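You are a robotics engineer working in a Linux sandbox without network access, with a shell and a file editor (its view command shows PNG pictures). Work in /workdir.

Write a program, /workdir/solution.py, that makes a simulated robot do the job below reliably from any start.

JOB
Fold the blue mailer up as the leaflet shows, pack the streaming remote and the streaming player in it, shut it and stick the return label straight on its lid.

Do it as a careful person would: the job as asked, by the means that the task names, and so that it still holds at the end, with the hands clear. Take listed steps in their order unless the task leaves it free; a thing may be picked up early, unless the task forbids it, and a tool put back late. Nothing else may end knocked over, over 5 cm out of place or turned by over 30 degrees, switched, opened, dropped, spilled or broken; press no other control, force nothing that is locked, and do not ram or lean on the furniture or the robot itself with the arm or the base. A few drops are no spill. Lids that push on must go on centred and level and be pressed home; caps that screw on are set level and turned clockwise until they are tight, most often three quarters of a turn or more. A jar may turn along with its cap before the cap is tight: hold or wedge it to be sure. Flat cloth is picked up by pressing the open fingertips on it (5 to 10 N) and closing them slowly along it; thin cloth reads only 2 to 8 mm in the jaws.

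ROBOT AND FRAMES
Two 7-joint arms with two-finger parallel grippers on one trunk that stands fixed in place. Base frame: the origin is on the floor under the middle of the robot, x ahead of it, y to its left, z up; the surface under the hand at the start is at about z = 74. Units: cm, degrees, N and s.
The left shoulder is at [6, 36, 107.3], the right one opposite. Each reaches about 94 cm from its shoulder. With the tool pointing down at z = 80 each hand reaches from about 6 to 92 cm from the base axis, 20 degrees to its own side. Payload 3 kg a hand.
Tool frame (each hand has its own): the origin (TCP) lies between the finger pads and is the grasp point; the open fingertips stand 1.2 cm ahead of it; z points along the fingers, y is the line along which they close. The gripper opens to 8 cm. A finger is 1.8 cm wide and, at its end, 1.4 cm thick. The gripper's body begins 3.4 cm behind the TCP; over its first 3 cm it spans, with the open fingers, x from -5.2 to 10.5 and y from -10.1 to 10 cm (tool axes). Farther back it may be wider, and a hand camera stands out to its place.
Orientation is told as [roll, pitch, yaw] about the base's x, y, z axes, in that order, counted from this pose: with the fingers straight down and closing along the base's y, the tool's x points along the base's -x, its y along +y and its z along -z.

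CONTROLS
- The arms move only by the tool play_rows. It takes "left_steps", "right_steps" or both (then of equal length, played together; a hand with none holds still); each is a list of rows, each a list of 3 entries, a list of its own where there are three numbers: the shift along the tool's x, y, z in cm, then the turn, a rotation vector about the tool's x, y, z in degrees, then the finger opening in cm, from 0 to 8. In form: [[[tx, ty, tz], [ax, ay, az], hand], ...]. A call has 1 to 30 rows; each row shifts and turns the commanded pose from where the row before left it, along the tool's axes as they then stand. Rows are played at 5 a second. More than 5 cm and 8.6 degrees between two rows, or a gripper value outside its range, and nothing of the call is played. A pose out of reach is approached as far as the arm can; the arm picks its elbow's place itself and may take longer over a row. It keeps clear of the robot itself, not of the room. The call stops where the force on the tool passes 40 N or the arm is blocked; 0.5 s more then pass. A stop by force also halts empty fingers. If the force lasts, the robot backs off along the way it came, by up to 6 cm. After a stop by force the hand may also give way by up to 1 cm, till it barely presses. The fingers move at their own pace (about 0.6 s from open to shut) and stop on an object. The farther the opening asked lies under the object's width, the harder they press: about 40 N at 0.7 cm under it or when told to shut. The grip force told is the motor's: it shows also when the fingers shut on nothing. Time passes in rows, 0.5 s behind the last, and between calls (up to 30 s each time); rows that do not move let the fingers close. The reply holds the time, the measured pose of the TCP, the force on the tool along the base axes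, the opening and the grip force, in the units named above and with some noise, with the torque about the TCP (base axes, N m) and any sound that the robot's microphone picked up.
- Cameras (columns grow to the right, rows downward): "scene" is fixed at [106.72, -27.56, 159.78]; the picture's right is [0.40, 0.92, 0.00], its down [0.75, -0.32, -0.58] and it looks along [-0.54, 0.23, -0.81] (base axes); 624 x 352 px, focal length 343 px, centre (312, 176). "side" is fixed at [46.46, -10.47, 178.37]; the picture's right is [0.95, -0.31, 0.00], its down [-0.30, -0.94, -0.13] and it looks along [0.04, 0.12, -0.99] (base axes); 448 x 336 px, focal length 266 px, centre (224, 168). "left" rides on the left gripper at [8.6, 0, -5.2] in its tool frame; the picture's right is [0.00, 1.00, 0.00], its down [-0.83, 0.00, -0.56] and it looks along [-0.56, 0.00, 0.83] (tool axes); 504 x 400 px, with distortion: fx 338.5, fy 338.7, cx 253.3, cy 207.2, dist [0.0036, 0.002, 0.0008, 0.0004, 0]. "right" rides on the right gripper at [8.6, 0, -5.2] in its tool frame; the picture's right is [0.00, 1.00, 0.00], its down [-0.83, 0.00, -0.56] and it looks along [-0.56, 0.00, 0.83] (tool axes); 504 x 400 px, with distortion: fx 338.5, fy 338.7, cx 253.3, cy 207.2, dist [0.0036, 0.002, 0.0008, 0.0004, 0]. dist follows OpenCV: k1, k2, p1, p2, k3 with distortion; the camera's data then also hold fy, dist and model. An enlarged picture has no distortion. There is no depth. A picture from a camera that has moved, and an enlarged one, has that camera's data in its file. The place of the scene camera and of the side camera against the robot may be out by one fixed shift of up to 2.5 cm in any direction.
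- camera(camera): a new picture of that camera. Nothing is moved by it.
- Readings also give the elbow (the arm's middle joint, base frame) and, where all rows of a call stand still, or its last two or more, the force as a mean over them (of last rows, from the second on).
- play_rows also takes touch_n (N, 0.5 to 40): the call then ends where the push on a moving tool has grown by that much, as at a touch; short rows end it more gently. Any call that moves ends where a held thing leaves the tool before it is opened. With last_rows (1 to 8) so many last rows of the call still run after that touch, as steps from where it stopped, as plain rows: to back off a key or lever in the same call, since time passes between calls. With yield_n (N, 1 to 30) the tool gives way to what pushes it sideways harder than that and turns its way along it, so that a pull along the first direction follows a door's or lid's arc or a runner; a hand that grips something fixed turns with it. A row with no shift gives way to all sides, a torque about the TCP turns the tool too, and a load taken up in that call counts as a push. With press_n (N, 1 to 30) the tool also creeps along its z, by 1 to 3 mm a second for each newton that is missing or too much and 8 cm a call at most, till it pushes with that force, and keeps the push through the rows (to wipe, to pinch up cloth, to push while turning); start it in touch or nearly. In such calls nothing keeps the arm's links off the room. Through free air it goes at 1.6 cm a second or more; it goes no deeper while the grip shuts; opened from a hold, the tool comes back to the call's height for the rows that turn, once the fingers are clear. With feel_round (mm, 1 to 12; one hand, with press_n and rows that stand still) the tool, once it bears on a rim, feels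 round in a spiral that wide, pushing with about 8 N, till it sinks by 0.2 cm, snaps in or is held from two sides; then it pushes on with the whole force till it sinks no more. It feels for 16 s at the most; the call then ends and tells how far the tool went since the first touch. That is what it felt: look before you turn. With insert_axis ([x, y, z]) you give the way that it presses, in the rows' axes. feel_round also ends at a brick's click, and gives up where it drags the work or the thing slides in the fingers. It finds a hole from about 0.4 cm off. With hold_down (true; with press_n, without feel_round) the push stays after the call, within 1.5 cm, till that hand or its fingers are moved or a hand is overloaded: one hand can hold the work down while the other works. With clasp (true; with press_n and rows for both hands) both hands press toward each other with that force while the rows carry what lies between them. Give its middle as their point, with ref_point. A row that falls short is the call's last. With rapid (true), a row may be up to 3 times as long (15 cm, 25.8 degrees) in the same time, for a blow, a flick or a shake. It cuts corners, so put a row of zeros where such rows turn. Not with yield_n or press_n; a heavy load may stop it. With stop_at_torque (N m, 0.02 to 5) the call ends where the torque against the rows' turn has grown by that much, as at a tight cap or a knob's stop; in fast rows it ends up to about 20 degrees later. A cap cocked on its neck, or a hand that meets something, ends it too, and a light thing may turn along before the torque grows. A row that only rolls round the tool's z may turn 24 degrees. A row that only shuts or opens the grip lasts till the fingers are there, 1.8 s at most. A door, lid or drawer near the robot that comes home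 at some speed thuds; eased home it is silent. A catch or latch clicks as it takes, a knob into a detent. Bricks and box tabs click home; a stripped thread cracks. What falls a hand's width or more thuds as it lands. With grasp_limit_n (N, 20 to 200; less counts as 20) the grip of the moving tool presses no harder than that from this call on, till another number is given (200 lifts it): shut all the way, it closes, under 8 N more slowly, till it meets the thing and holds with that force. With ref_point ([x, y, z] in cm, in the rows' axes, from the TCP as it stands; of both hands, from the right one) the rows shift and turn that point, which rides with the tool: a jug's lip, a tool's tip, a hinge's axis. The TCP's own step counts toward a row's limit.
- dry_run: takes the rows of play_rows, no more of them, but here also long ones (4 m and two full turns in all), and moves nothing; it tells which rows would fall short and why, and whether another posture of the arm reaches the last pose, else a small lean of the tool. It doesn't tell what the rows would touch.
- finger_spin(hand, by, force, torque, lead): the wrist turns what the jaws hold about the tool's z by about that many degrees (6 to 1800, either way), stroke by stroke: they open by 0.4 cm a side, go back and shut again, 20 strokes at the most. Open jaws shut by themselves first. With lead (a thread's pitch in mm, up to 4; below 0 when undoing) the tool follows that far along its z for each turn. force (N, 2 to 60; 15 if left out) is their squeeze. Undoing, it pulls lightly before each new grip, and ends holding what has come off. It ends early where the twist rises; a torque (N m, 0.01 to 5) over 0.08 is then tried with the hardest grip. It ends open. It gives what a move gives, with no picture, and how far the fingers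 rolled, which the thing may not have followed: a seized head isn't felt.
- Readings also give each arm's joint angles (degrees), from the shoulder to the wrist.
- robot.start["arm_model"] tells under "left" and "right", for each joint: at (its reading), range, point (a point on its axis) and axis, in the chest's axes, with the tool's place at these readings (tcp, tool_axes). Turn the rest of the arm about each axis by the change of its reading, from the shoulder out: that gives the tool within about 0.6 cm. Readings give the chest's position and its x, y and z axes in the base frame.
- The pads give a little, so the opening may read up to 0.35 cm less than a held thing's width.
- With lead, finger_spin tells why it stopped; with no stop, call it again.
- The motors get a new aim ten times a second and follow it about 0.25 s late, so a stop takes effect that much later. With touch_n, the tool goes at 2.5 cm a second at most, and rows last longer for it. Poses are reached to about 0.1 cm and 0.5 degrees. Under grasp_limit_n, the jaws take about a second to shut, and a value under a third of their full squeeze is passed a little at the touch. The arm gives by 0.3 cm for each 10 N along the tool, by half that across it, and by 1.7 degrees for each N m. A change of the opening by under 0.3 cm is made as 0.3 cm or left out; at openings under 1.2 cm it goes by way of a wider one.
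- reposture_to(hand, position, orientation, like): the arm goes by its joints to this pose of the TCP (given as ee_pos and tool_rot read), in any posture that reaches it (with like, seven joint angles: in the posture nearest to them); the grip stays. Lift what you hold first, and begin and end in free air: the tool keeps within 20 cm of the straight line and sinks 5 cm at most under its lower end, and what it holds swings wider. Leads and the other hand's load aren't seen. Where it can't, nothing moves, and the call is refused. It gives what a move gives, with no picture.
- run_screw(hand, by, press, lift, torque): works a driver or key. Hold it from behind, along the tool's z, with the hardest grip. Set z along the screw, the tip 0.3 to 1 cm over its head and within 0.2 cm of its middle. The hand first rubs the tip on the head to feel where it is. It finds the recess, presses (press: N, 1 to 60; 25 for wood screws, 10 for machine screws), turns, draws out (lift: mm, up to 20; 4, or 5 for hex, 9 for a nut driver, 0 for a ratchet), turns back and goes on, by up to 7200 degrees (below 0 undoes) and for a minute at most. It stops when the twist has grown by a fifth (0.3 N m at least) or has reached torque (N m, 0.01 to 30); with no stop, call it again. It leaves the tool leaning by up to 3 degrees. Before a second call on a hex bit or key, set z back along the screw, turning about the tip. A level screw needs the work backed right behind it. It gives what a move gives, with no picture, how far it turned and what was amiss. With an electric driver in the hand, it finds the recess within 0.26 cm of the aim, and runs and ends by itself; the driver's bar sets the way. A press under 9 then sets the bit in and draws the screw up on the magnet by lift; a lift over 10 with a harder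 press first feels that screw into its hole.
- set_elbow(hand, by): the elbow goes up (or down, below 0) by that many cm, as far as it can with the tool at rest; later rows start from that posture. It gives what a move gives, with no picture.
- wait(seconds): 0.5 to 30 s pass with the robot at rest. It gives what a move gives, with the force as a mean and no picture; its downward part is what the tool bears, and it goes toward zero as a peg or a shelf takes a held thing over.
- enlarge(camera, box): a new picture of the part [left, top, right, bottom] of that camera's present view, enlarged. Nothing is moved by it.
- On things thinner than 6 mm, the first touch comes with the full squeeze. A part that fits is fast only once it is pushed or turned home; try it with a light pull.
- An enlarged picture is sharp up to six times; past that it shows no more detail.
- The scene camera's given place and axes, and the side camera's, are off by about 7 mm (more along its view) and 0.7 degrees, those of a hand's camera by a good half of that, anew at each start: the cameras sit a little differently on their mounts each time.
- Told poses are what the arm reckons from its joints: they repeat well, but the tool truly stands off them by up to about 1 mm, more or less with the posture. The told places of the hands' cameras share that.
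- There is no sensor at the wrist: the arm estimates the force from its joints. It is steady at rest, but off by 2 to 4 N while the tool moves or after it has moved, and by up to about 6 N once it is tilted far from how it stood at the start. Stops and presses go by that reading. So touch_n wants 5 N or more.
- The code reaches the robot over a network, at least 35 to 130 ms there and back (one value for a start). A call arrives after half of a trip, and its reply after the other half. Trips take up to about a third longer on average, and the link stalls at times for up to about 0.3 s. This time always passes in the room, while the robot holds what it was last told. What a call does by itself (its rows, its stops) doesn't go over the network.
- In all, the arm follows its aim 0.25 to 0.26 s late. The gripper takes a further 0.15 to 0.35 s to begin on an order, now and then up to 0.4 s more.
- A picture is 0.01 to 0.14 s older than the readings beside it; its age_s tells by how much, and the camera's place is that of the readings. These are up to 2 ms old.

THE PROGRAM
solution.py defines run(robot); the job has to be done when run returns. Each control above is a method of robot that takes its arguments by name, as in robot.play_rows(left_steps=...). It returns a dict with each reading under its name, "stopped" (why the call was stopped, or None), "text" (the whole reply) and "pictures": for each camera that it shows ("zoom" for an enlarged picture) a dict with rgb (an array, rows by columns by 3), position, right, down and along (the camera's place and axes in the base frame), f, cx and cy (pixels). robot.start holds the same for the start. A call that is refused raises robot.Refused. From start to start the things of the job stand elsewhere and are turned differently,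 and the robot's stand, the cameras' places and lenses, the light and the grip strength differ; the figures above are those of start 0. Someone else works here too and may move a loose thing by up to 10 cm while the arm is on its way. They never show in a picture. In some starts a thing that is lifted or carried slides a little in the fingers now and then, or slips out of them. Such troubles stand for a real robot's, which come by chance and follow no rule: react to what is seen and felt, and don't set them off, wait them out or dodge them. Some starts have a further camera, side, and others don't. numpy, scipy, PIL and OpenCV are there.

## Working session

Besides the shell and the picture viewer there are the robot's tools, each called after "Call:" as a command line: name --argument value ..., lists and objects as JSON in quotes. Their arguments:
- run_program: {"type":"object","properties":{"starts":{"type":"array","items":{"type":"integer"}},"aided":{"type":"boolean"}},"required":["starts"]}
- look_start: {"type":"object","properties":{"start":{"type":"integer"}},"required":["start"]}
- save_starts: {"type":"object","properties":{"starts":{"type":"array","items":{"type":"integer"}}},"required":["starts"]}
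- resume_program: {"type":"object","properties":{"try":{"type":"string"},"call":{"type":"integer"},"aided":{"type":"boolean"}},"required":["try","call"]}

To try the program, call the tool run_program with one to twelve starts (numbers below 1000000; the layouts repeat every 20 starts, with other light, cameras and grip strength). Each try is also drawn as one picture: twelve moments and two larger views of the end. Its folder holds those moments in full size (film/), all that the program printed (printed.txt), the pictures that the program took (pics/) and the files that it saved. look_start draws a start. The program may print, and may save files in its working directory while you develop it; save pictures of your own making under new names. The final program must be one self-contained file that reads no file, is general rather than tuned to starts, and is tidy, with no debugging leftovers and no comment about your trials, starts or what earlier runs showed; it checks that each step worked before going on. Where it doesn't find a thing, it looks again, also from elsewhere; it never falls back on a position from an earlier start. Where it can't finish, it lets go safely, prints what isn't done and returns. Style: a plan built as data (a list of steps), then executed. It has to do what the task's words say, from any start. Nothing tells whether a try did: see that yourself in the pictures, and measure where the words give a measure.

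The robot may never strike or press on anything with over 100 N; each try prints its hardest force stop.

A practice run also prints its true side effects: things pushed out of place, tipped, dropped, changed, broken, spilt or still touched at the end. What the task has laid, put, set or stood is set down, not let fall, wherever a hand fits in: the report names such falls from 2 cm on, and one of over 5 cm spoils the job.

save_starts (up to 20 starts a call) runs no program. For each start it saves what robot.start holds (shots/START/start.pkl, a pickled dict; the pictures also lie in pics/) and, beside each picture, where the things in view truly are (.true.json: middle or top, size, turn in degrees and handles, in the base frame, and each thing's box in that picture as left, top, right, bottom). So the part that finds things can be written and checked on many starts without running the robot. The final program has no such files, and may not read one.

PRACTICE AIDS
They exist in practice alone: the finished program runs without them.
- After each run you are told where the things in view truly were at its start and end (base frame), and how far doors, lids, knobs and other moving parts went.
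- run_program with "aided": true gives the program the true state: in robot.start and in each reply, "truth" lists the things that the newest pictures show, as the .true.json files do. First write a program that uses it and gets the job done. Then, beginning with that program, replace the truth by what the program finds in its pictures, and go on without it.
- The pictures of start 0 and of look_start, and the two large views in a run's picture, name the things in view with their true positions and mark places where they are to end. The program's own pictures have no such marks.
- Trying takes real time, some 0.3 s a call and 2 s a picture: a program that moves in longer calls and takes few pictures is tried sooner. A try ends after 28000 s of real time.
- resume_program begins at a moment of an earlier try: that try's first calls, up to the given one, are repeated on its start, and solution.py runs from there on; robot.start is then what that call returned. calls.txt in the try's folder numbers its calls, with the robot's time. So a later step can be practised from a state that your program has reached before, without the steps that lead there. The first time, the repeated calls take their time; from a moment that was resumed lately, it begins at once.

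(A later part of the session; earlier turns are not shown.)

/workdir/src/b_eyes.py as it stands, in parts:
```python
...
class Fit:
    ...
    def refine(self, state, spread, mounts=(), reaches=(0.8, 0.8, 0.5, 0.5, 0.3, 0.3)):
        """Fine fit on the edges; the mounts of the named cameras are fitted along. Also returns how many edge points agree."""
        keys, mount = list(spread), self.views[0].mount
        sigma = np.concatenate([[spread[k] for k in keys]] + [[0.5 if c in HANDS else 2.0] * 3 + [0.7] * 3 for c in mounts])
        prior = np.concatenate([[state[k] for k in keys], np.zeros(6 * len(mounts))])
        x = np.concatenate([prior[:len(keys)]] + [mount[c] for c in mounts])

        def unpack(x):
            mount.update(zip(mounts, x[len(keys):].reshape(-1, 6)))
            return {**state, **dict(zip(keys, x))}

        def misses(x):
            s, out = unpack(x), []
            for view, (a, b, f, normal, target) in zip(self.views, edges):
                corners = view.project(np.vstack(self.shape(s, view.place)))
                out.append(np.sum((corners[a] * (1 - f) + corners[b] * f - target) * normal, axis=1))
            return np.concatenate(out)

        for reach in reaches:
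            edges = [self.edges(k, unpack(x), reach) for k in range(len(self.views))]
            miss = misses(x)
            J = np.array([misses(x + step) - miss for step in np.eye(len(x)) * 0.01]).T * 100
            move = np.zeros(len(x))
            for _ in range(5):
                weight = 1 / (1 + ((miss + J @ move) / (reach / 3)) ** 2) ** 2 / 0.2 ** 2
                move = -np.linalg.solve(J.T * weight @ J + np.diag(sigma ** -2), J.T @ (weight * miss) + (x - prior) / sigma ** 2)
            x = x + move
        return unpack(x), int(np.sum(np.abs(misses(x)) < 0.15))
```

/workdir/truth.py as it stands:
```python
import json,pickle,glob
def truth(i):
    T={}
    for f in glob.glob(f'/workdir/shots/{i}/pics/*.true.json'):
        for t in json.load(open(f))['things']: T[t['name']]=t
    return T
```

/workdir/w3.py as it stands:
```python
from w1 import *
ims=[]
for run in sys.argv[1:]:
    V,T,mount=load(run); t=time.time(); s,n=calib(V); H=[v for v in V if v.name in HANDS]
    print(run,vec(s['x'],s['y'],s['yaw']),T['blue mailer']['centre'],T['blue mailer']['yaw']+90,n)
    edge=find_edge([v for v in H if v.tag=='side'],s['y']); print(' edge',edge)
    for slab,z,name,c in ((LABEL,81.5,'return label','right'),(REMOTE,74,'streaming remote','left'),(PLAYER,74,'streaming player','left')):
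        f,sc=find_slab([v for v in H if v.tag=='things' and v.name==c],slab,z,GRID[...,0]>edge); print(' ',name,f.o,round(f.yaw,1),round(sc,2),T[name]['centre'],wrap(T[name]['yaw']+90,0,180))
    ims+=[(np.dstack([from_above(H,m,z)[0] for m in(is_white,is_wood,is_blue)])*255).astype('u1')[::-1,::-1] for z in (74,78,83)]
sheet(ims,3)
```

View /workdir/v/a.png

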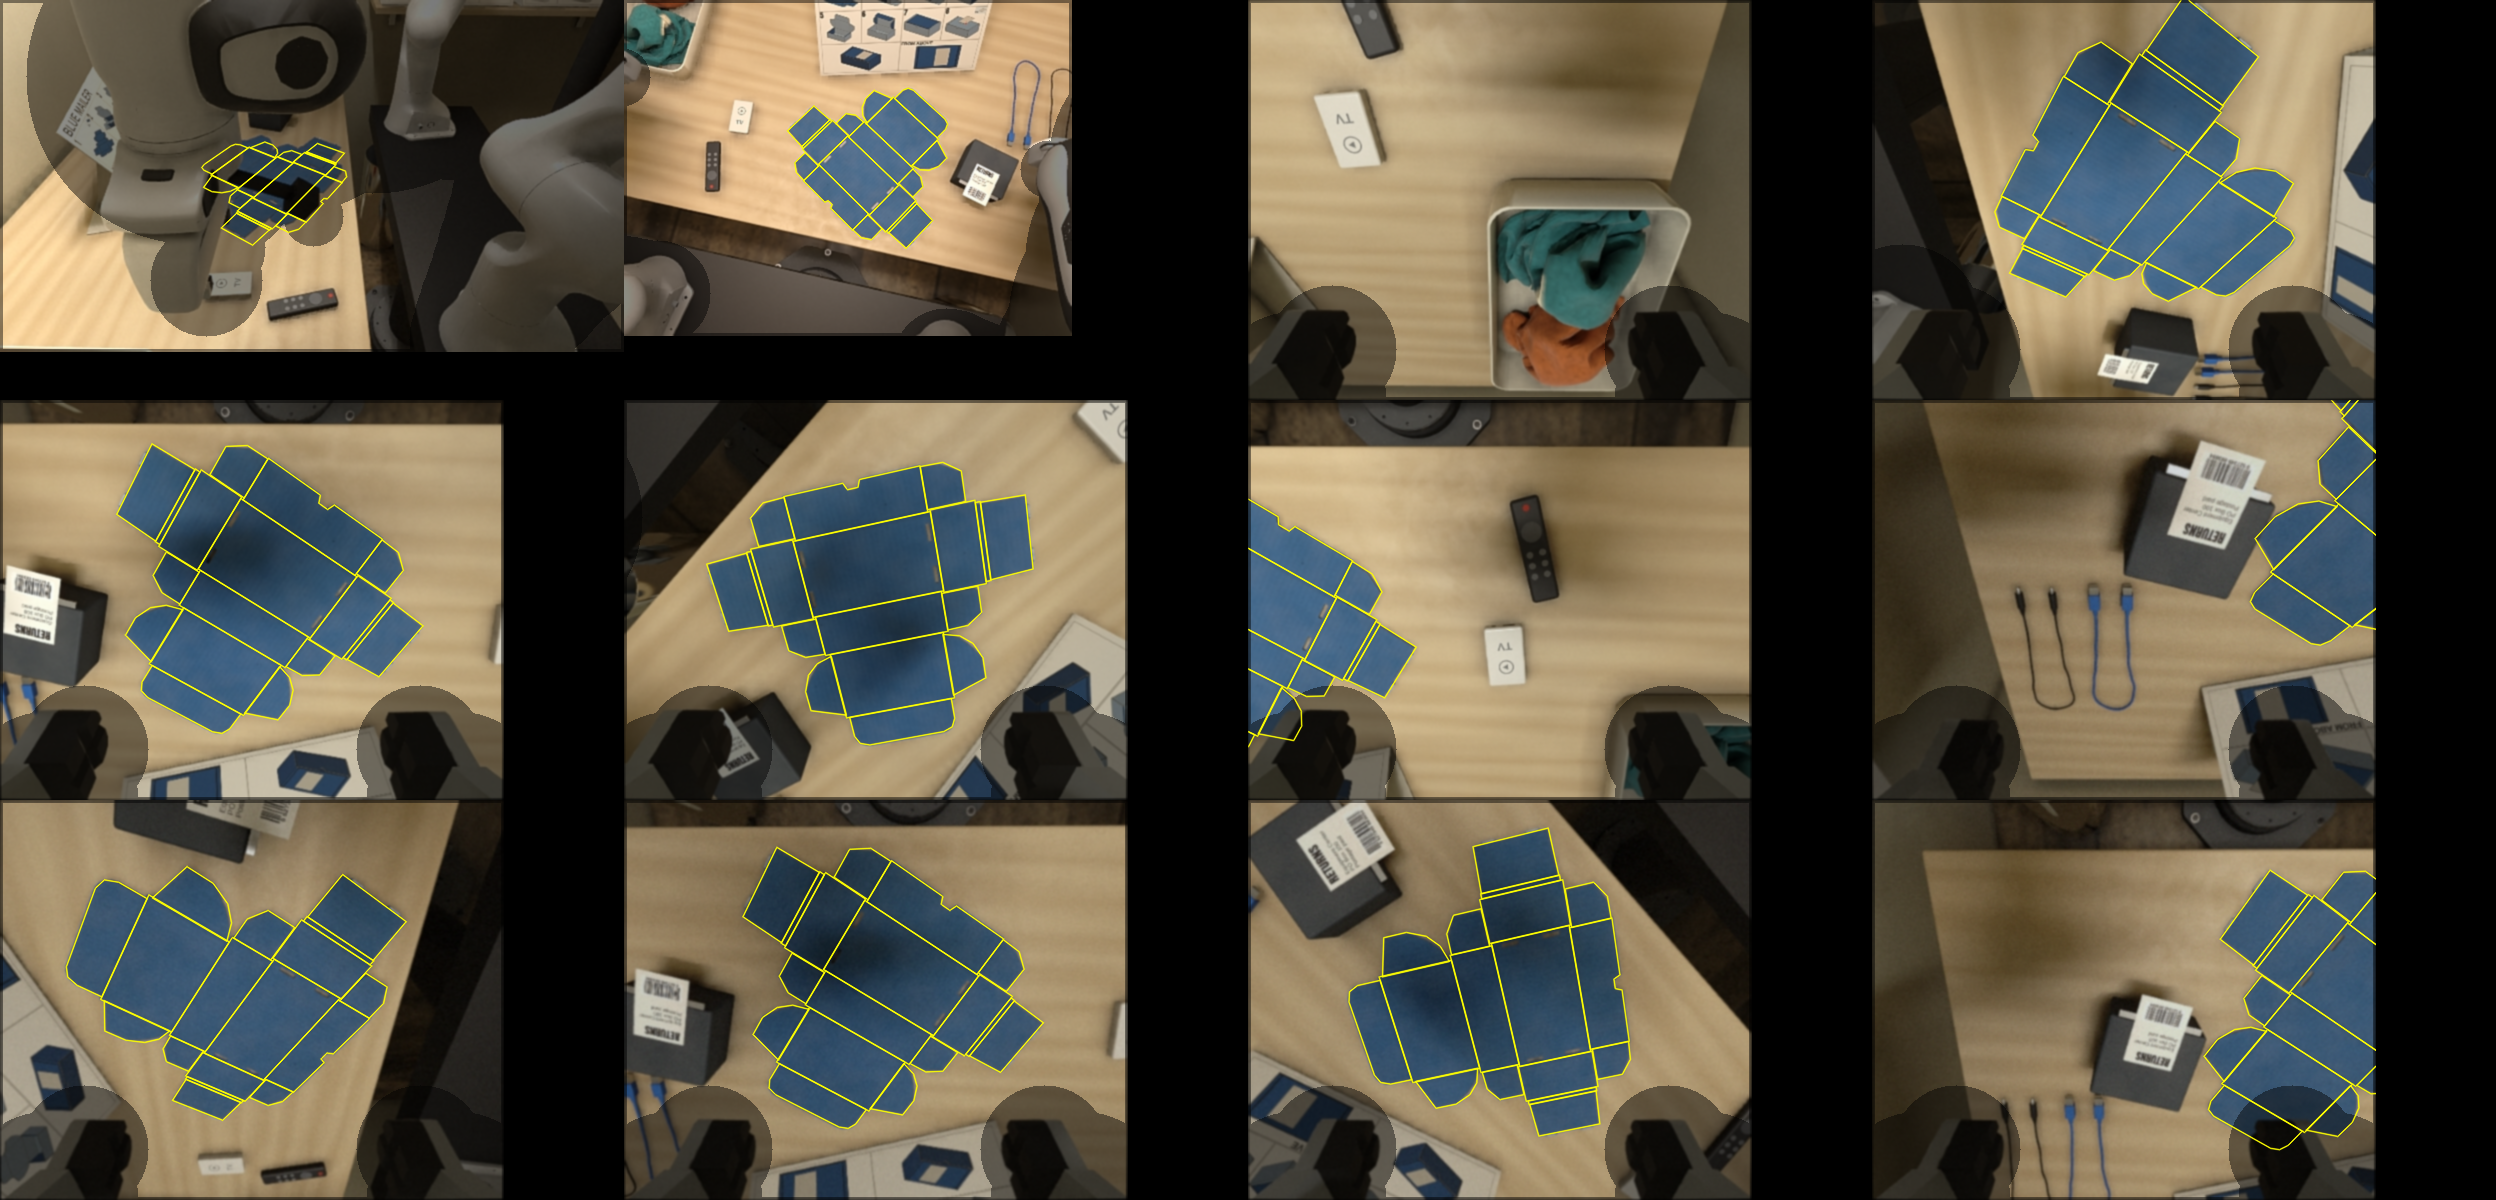

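```bash
cd /workdir && sed -i 's/sigma \*\* -2)/sigma ** -2.0)/' src/b_eyes.py && rm -f v/a.png; python3 w3.py 076_start0 076_start17 076_start10
```

```text
076_start0 [52.72  5.92 20.39] [52.8, 6.0, 74.1] 20.0 2407
 edge 40.47307657521494
  return label [ 64.47 -34.04  81.5 ] 4.0 0.96 [64.3, -33.9, 81.5] 5.0
  streaming remote [82.07 50.14 74.  ] -89.7 0.53 [54.1, 37.2, 74.8] 80.0
  streaming player [64.24 33.14 74.  ] 74.9 0.98 [64.4, 33.2, 74.8] 75.0
076_start17 [ 43.67 -13.56  54.51] [43.7, -13.6, 74.2] 54.0 2156
 edge 25.480927977354693
  return label [ 42.57 -34.14  81.5 ] -17.3 0.94 [42.5, -34.2, 81.5] -17.0
  streaming remote [38.15 25.58 74.  ] 11.2 0.99 [38.3, 25.6, 74.8] 11.0
  streaming player [52.74 30.34 74.  ] -80.9 0.99 [52.9, 30.4, 74.8] -81.0
076_start10 [ 43.64  -6.71 -32.69] [43.6, -6.7, 74.1] -33.0 2145
 edge 25.54029490097579
  return label [ 46.29 -36.11  81.5 ] -15.7 0.86 [46.1, -36.0, 81.5] -15.0
  streaming remote [37.51 30.37 74.  ] 14.5 0.98 [37.6, 30.4, 74.8] 14.0
  streaming player [51.83 26.71 74.  ] 5.9 0.99 [52.0, 26.8, 74.8] 5.0
```

View /workdir/v/a.png

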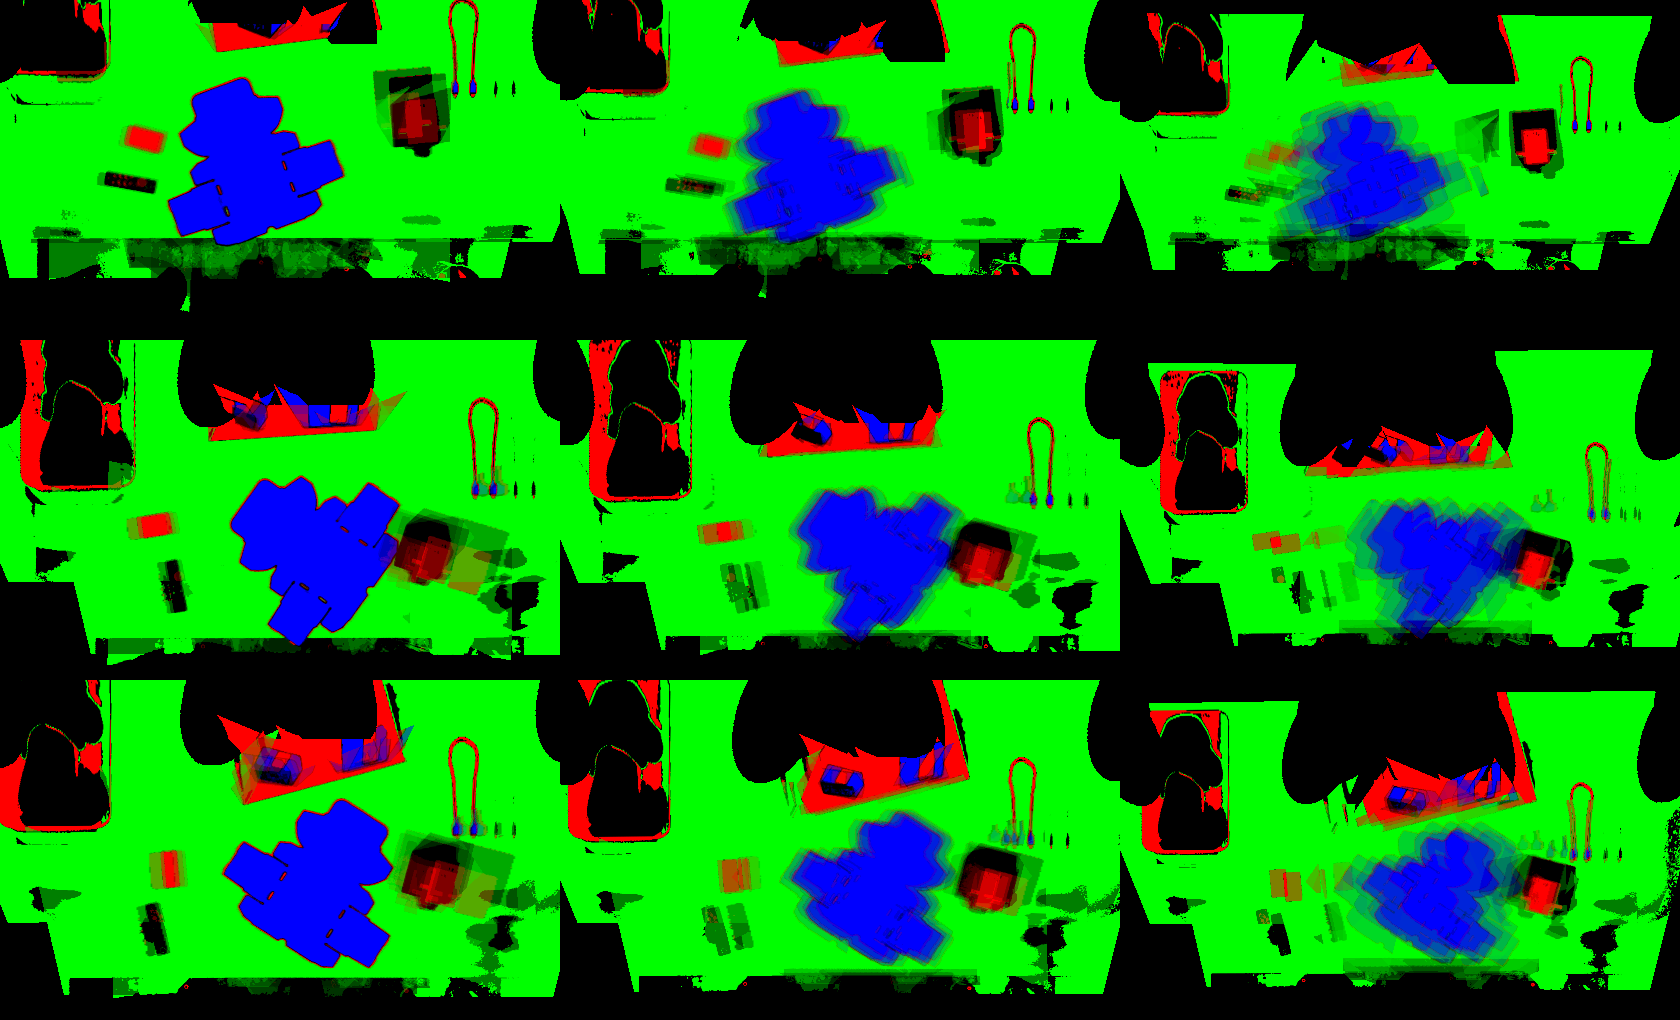

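```bash
cd /workdir && cp -r src src_old_aided && cat s2.py f1.py | cut -c1-200 | head -60
```

```text
import os
def bend(J,*c): J.arms.move(HAND[J.holder],J.bend_lid(*c))
def seta(J,**k): pass
Job.bend=bend
Job.lid=lambda J,a: J.angle.update(lid=a)
def steps(J):
    J.box=Frame((float(os.environ.get('X',55)),J.lane+3,74),0); J.angle={'front':90,'back':66,'lid':8}; J.clear=100
    return [('pinch_tuck',1),('roll_side',-1,True),('bend',90,-2,3),('latch_side',-1),('bend',90,-24,10),('unpinch',),('park','left'),('leave_side',-1),('hold_rim',-1,SIDE_TOP),('roll_side',1,False),(
from fake import *
from truth import truth
import sys
from multiprocessing import Pool
globals().update(load())
Job.fake=True; Job.need=lambda *a:None
EDGE={0:39.3,1:30.7,2:33,3:40.3,4:42,5:41,6:46,7:40,8:38,9:33.7,10:27,11:29.3,12:36,13:36,14:40.7,15:37,16:29,17:26,18:41.7,19:42.7}
exec(open(sys.argv[1]).read())
def one(i):
    import io,contextlib
    T=truth(i); m=T['blue mailer']; f=Fake(); J=Job(f); J.box=Frame((*m['centre'][:2],74),m['yaw']+90); J.angle={'front':52}; J.edge=EDGE[i]; J.T=T
    J.lane=(T['return label']['centre'][1]+7+min(T[n]['centre'][1] for n in('streaming remote','streaming player'))-5)/2
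    for n,*a in steps(J):
        f.tag=(n+str(a[0] if a else ""))[:15]; getattr(J,n)(*a)
    o=io.StringIO()
    with contextlib.redirect_stdout(o): print(i,end=' '); f.report(len(sys.argv)<3)
    return o.getvalue()
if __name__=='__main__': print(*Pool(2).map(one,[int(a) for a in sys.argv[2:]] or range(20)),sep='')
```

```bash
cd /workdir && ls && wc -l src/* && cat mk && cat src/a_core.py
```

```text
__pycache__
e1.py
f1.py
f2.py
f3
fake.py
geo.py
k1.py
k2.py
k3.py
k4.py
kin.py
lg
lg2
lib0.py
mk
mk.sh
mont.py
ov.py
ov2.py
pics
rect.py
runs
s1.py
s2.py
s3.py
shots
sil.py
solution.py
src
src_old_aided
start0
truth.py
v
v1.py
v2.py
v3.py
w1.py
w2.py
w3.py
  198 src/a_core.py
  167 src/b_eyes.py
  140 src/c_things.py
  500 src/d_steps.py
  156 src/old_d1.txt
   13 src/y_dbg.py
   19 src/y_run.py
   78 src/z_dev.py
 1271 total
#!/bin/bash
cd /workdir/src; cat a_*.py $(ls b_*.py c_*.py 2>/dev/null) d_*.py z_dev.py ${1:-y_run.py} > /workdir/solution.py; python3 -m py_compile /workdir/solution.py
import re

import numpy as np
import cv2
from scipy.spatial.transform import Rotation

HANDS = ('left', 'right')
SIDE = {'left': 1, 'right': -1}
HAND = {1: 'left', -1: 'right'}
X, Y, Z = np.eye(3)
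DOWN = np.diag([-1.0, 1.0, -1.0])
TIP = 1.2           # fingertips ahead of the TCP
TABLE = 74.0


class Trouble(Exception):
    """A step did not come out as it should."""


def vec(*a):
    return np.array(a, float)


def cs(deg):
    return np.cos(np.radians(deg)), np.sin(np.radians(deg))


def rot(axis, deg):
    axis = np.asarray(axis, float)
    return Rotation.from_rotvec(axis / np.linalg.norm(axis) * np.radians(deg)).as_matrix()


def ori(yaw=0.0, lean=0.0, to=0.0):
    """Fingers down, turned by yaw; then the body leaned by `lean` toward the azimuth `to`."""
    c, s = cs(to)
    return rot([-s, c, 0], lean) @ rot(Z, yaw) @ DOWN


def wrap(deg, middle=0.0, period=360.0):
    return (deg - middle + period / 2) % period - period / 2 + middle


class Frame:
    """A place and a turn about the vertical."""

    def __init__(self, origin, yaw):
        self.o, self.yaw, self.M = np.array(origin, float), float(yaw), rot(Z, yaw)

    def point(self, p):
        return self.o + np.asarray(p, float) @ self.M.T

    def local(self, p):
        return (np.asarray(p, float) - self.o) @ self.M

    def pose(self, tip, R, grip):
        return self.point(tip), self.M @ R, grip

    def sub(self, origin, yaw):
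        return Frame(self.point(origin), self.yaw + yaw)


def at(place, R, grip, part):
    """The pose that puts `part` (tool axes, from between the fingertips) at `place`."""
    return np.asarray(place, float) - R @ np.asarray(part, float), R, grip


def shifted(pose, by, grip=None):
    return pose[0] + np.asarray(by, float), pose[1], pose[2] if grip is None else grip


def tcp(pose):
    return pose[0] - TIP * pose[1][:, 2]


def row(a, b):
    """The row that takes a hand from one pose to the next."""
    spin = Rotation.from_matrix(a[1].T @ b[1]).as_rotvec(degrees=True)
    return [((tcp(b) - tcp(a)) @ a[1]).round(5).tolist(), spin.round(5).tolist(), float(np.clip(b[2], 0, 8))]


def reading(reply, h):
    """The pose of a hand as the robot tells it."""
    R = Rotation.from_euler('xyz', reply[h + '_tool_rot'], degrees=True).as_matrix() @ DOWN
    return np.array(reply[h + '_ee_pos']) + TIP * R[:, 2], R, float(np.clip(reply[h + '_gripper_width'], 0, 8))


class Arms:
    """Both arms. A pose is (point between the fingertips, tool axes, opening) in the base frame."""

    def __init__(self, robot):
        self.robot, self.reply = robot, robot.start
        self.pose = {h: self.measured(h) for h in HANDS}

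    def measured(self, h):
        return reading(self.reply, h)

    def width(self, h):
        return self.reply[h + '_gripper_width']

    def force(self, h):
        return np.array(self.reply[h + '_contact_force'])

    def resync(self, h):
        self.pose[h] = self.measured(h)[:2] + (self.pose[h][2],)

    def split(self, paths, step, turn):
        """The poses of each path, one for each row, with all hands in step."""
        paths = {h: [p] if isinstance(p, tuple) else list(p) for h, p in paths.items()}
        poses = {h: [self.pose[h]] for h in paths}
        for k in range(max(map(len, paths.values()))):
            legs = {h: (poses[h][-1], path[min(k, len(path) - 1)]) for h, path in paths.items()}
            spins = {h: Rotation.from_matrix(a[1].T @ b[1]).as_rotvec() for h, (a, b) in legs.items()}
            n = int(np.ceil(max(max(np.linalg.norm(tcp(b) - tcp(a)) / step, np.degrees(np.linalg.norm(spins[h])) / turn, 1)
                                for h, (a, b) in legs.items())))
            for h, ((p, R, g), (q, _, opening)) in legs.items():
                poses[h] += [(p + (q - p) * f, R @ Rotation.from_rotvec(spins[h] * f).as_matrix(), g + (opening - g) * f)
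                             for f in np.arange(1, n + 1) / n]
        return {h: path[1:] for h, path in poses.items()}

    def play(self, paths, step=3.0, turn=8.0, rest=0, again=0, **options):
        """Take each hand through its poses, going on `again` times after a stop. Returns why it stopped for good, or None."""
        poses = {h: path + path[-1:] * rest for h, path in self.split(paths, step, turn).items()}
        while all(poses.values()):
            rows = {h + '_steps': [row(a, b) for a, b in zip([self.pose[h]] + path, path[:30])] for h, path in poses.items()}
            self.reply = self.robot.play_rows(**rows, **options)
            short = re.search(r'out of reach.*', self.reply['text'])
            stopped = self.reply['stopped'] or short and short[0]
            found = re.search(r'row (\d+)', stopped or '')
            done = int(found[1]) - 1 if found else 30
            for h, path in poses.items():
                self.pose[h], poses[h] = path[:done + bool(found)][-1], path[done:]
            if stopped:
                for h in poses:
                    self.resync(h)
                again -= 0.1 if 'held thing' in stopped else 1
                if short or not found or again <= -1:
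                    return stopped
                poses = {h: lead + poses[h][1:] for h, lead in self.split({h: p[0] for h, p in poses.items()}, 0.3, 2.0).items()}
        return None

    def both(self, paths, **options):
        """A move that has to run to its end."""
        stopped = self.play(paths, **options)
        if stopped:
            raise Trouble(stopped)

    def move(self, h, path, **options):
        self.both({h: path}, **options)

    def settle(self, h, path, **options):
        """A move that ends in free air, where the measured place is taken as the commanded one."""
        self.move(h, path, rest=2, **options)
        self.pose[h] = (self.measured(h)[0],) + self.pose[h][1:]

    def grip(self, h, opening, **options):
        self.move(h, self.pose[h][:2] + (opening,), rest=2, **options)

    def rise(self, h, height):
        p, R, g = self.pose[h]
        if p[2] < height - 0.5:
            self.play({h: (vec(p[0], p[1], height), R, g)}, step=4.0, again=2)

    def swing(self, h, goal, like):
        """Go by the joints, into the posture nearest to `like`."""
        angles = Rotation.from_matrix(goal[1] @ DOWN).as_euler('xyz', degrees=True)
        self.reply = self.robot.reposture_to(hand=h, position=tcp(goal).tolist(), orientation=angles.tolist(), like=list(like))
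        self.resync(h)
        self.settle(h, goal)

    def park(self, h, height):
        """Up to `height`, then by the joints to the side, which also leaves the wrist unflipped."""
        goal = vec(46, 44 * SIDE[h], 106), ori(), 8.0
        if np.linalg.norm(self.pose[h][0] - goal[0]) > 1:
            self.rise(h, height)
            self.swing(h, goal, (-11, -18, 0, 142, 0, 56, -11))

    @staticmethod
    def heading(h, R):
        """The tool's yaw, counted within the range that this wrist turns through."""
        x, y, z, w = Rotation.from_matrix(R @ DOWN).as_quat()
        return wrap(np.degrees(2 * np.arctan2(z, w)), -105.0 * SIDE[h])

    def travel(self, h, goal, height):
        """Up to `height`, across while turning the way the wrist allows, and down to the goal."""
        self.rise(h, height)
        if abs(self.reply[h + '_joint angles'][4]) > 100:
            self.park(h, height)
        top, R, g = self.pose[h]
        q, S, opening = goal
        over = vec(q[0], q[1], max(q[2], height))
        a, b = self.heading(h, R), self.heading(h, S)
        lean = [Rotation.from_matrix(T @ ori(yaw).T).as_rotvec() for T, yaw in ((R, a), (S, b))]
        n = int(abs(b - a) // 45) + 1
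        path = []
        for f in np.arange(1, n + 1) / n:
            tilt = Rotation.from_rotvec(lean[0] + (lean[1] - lean[0]) * f).as_matrix()
            path.append((top + (over - top) * f, tilt @ ori(a + (b - a) * f), opening))
        self.settle(h, path + [goal], step=4.0)
```

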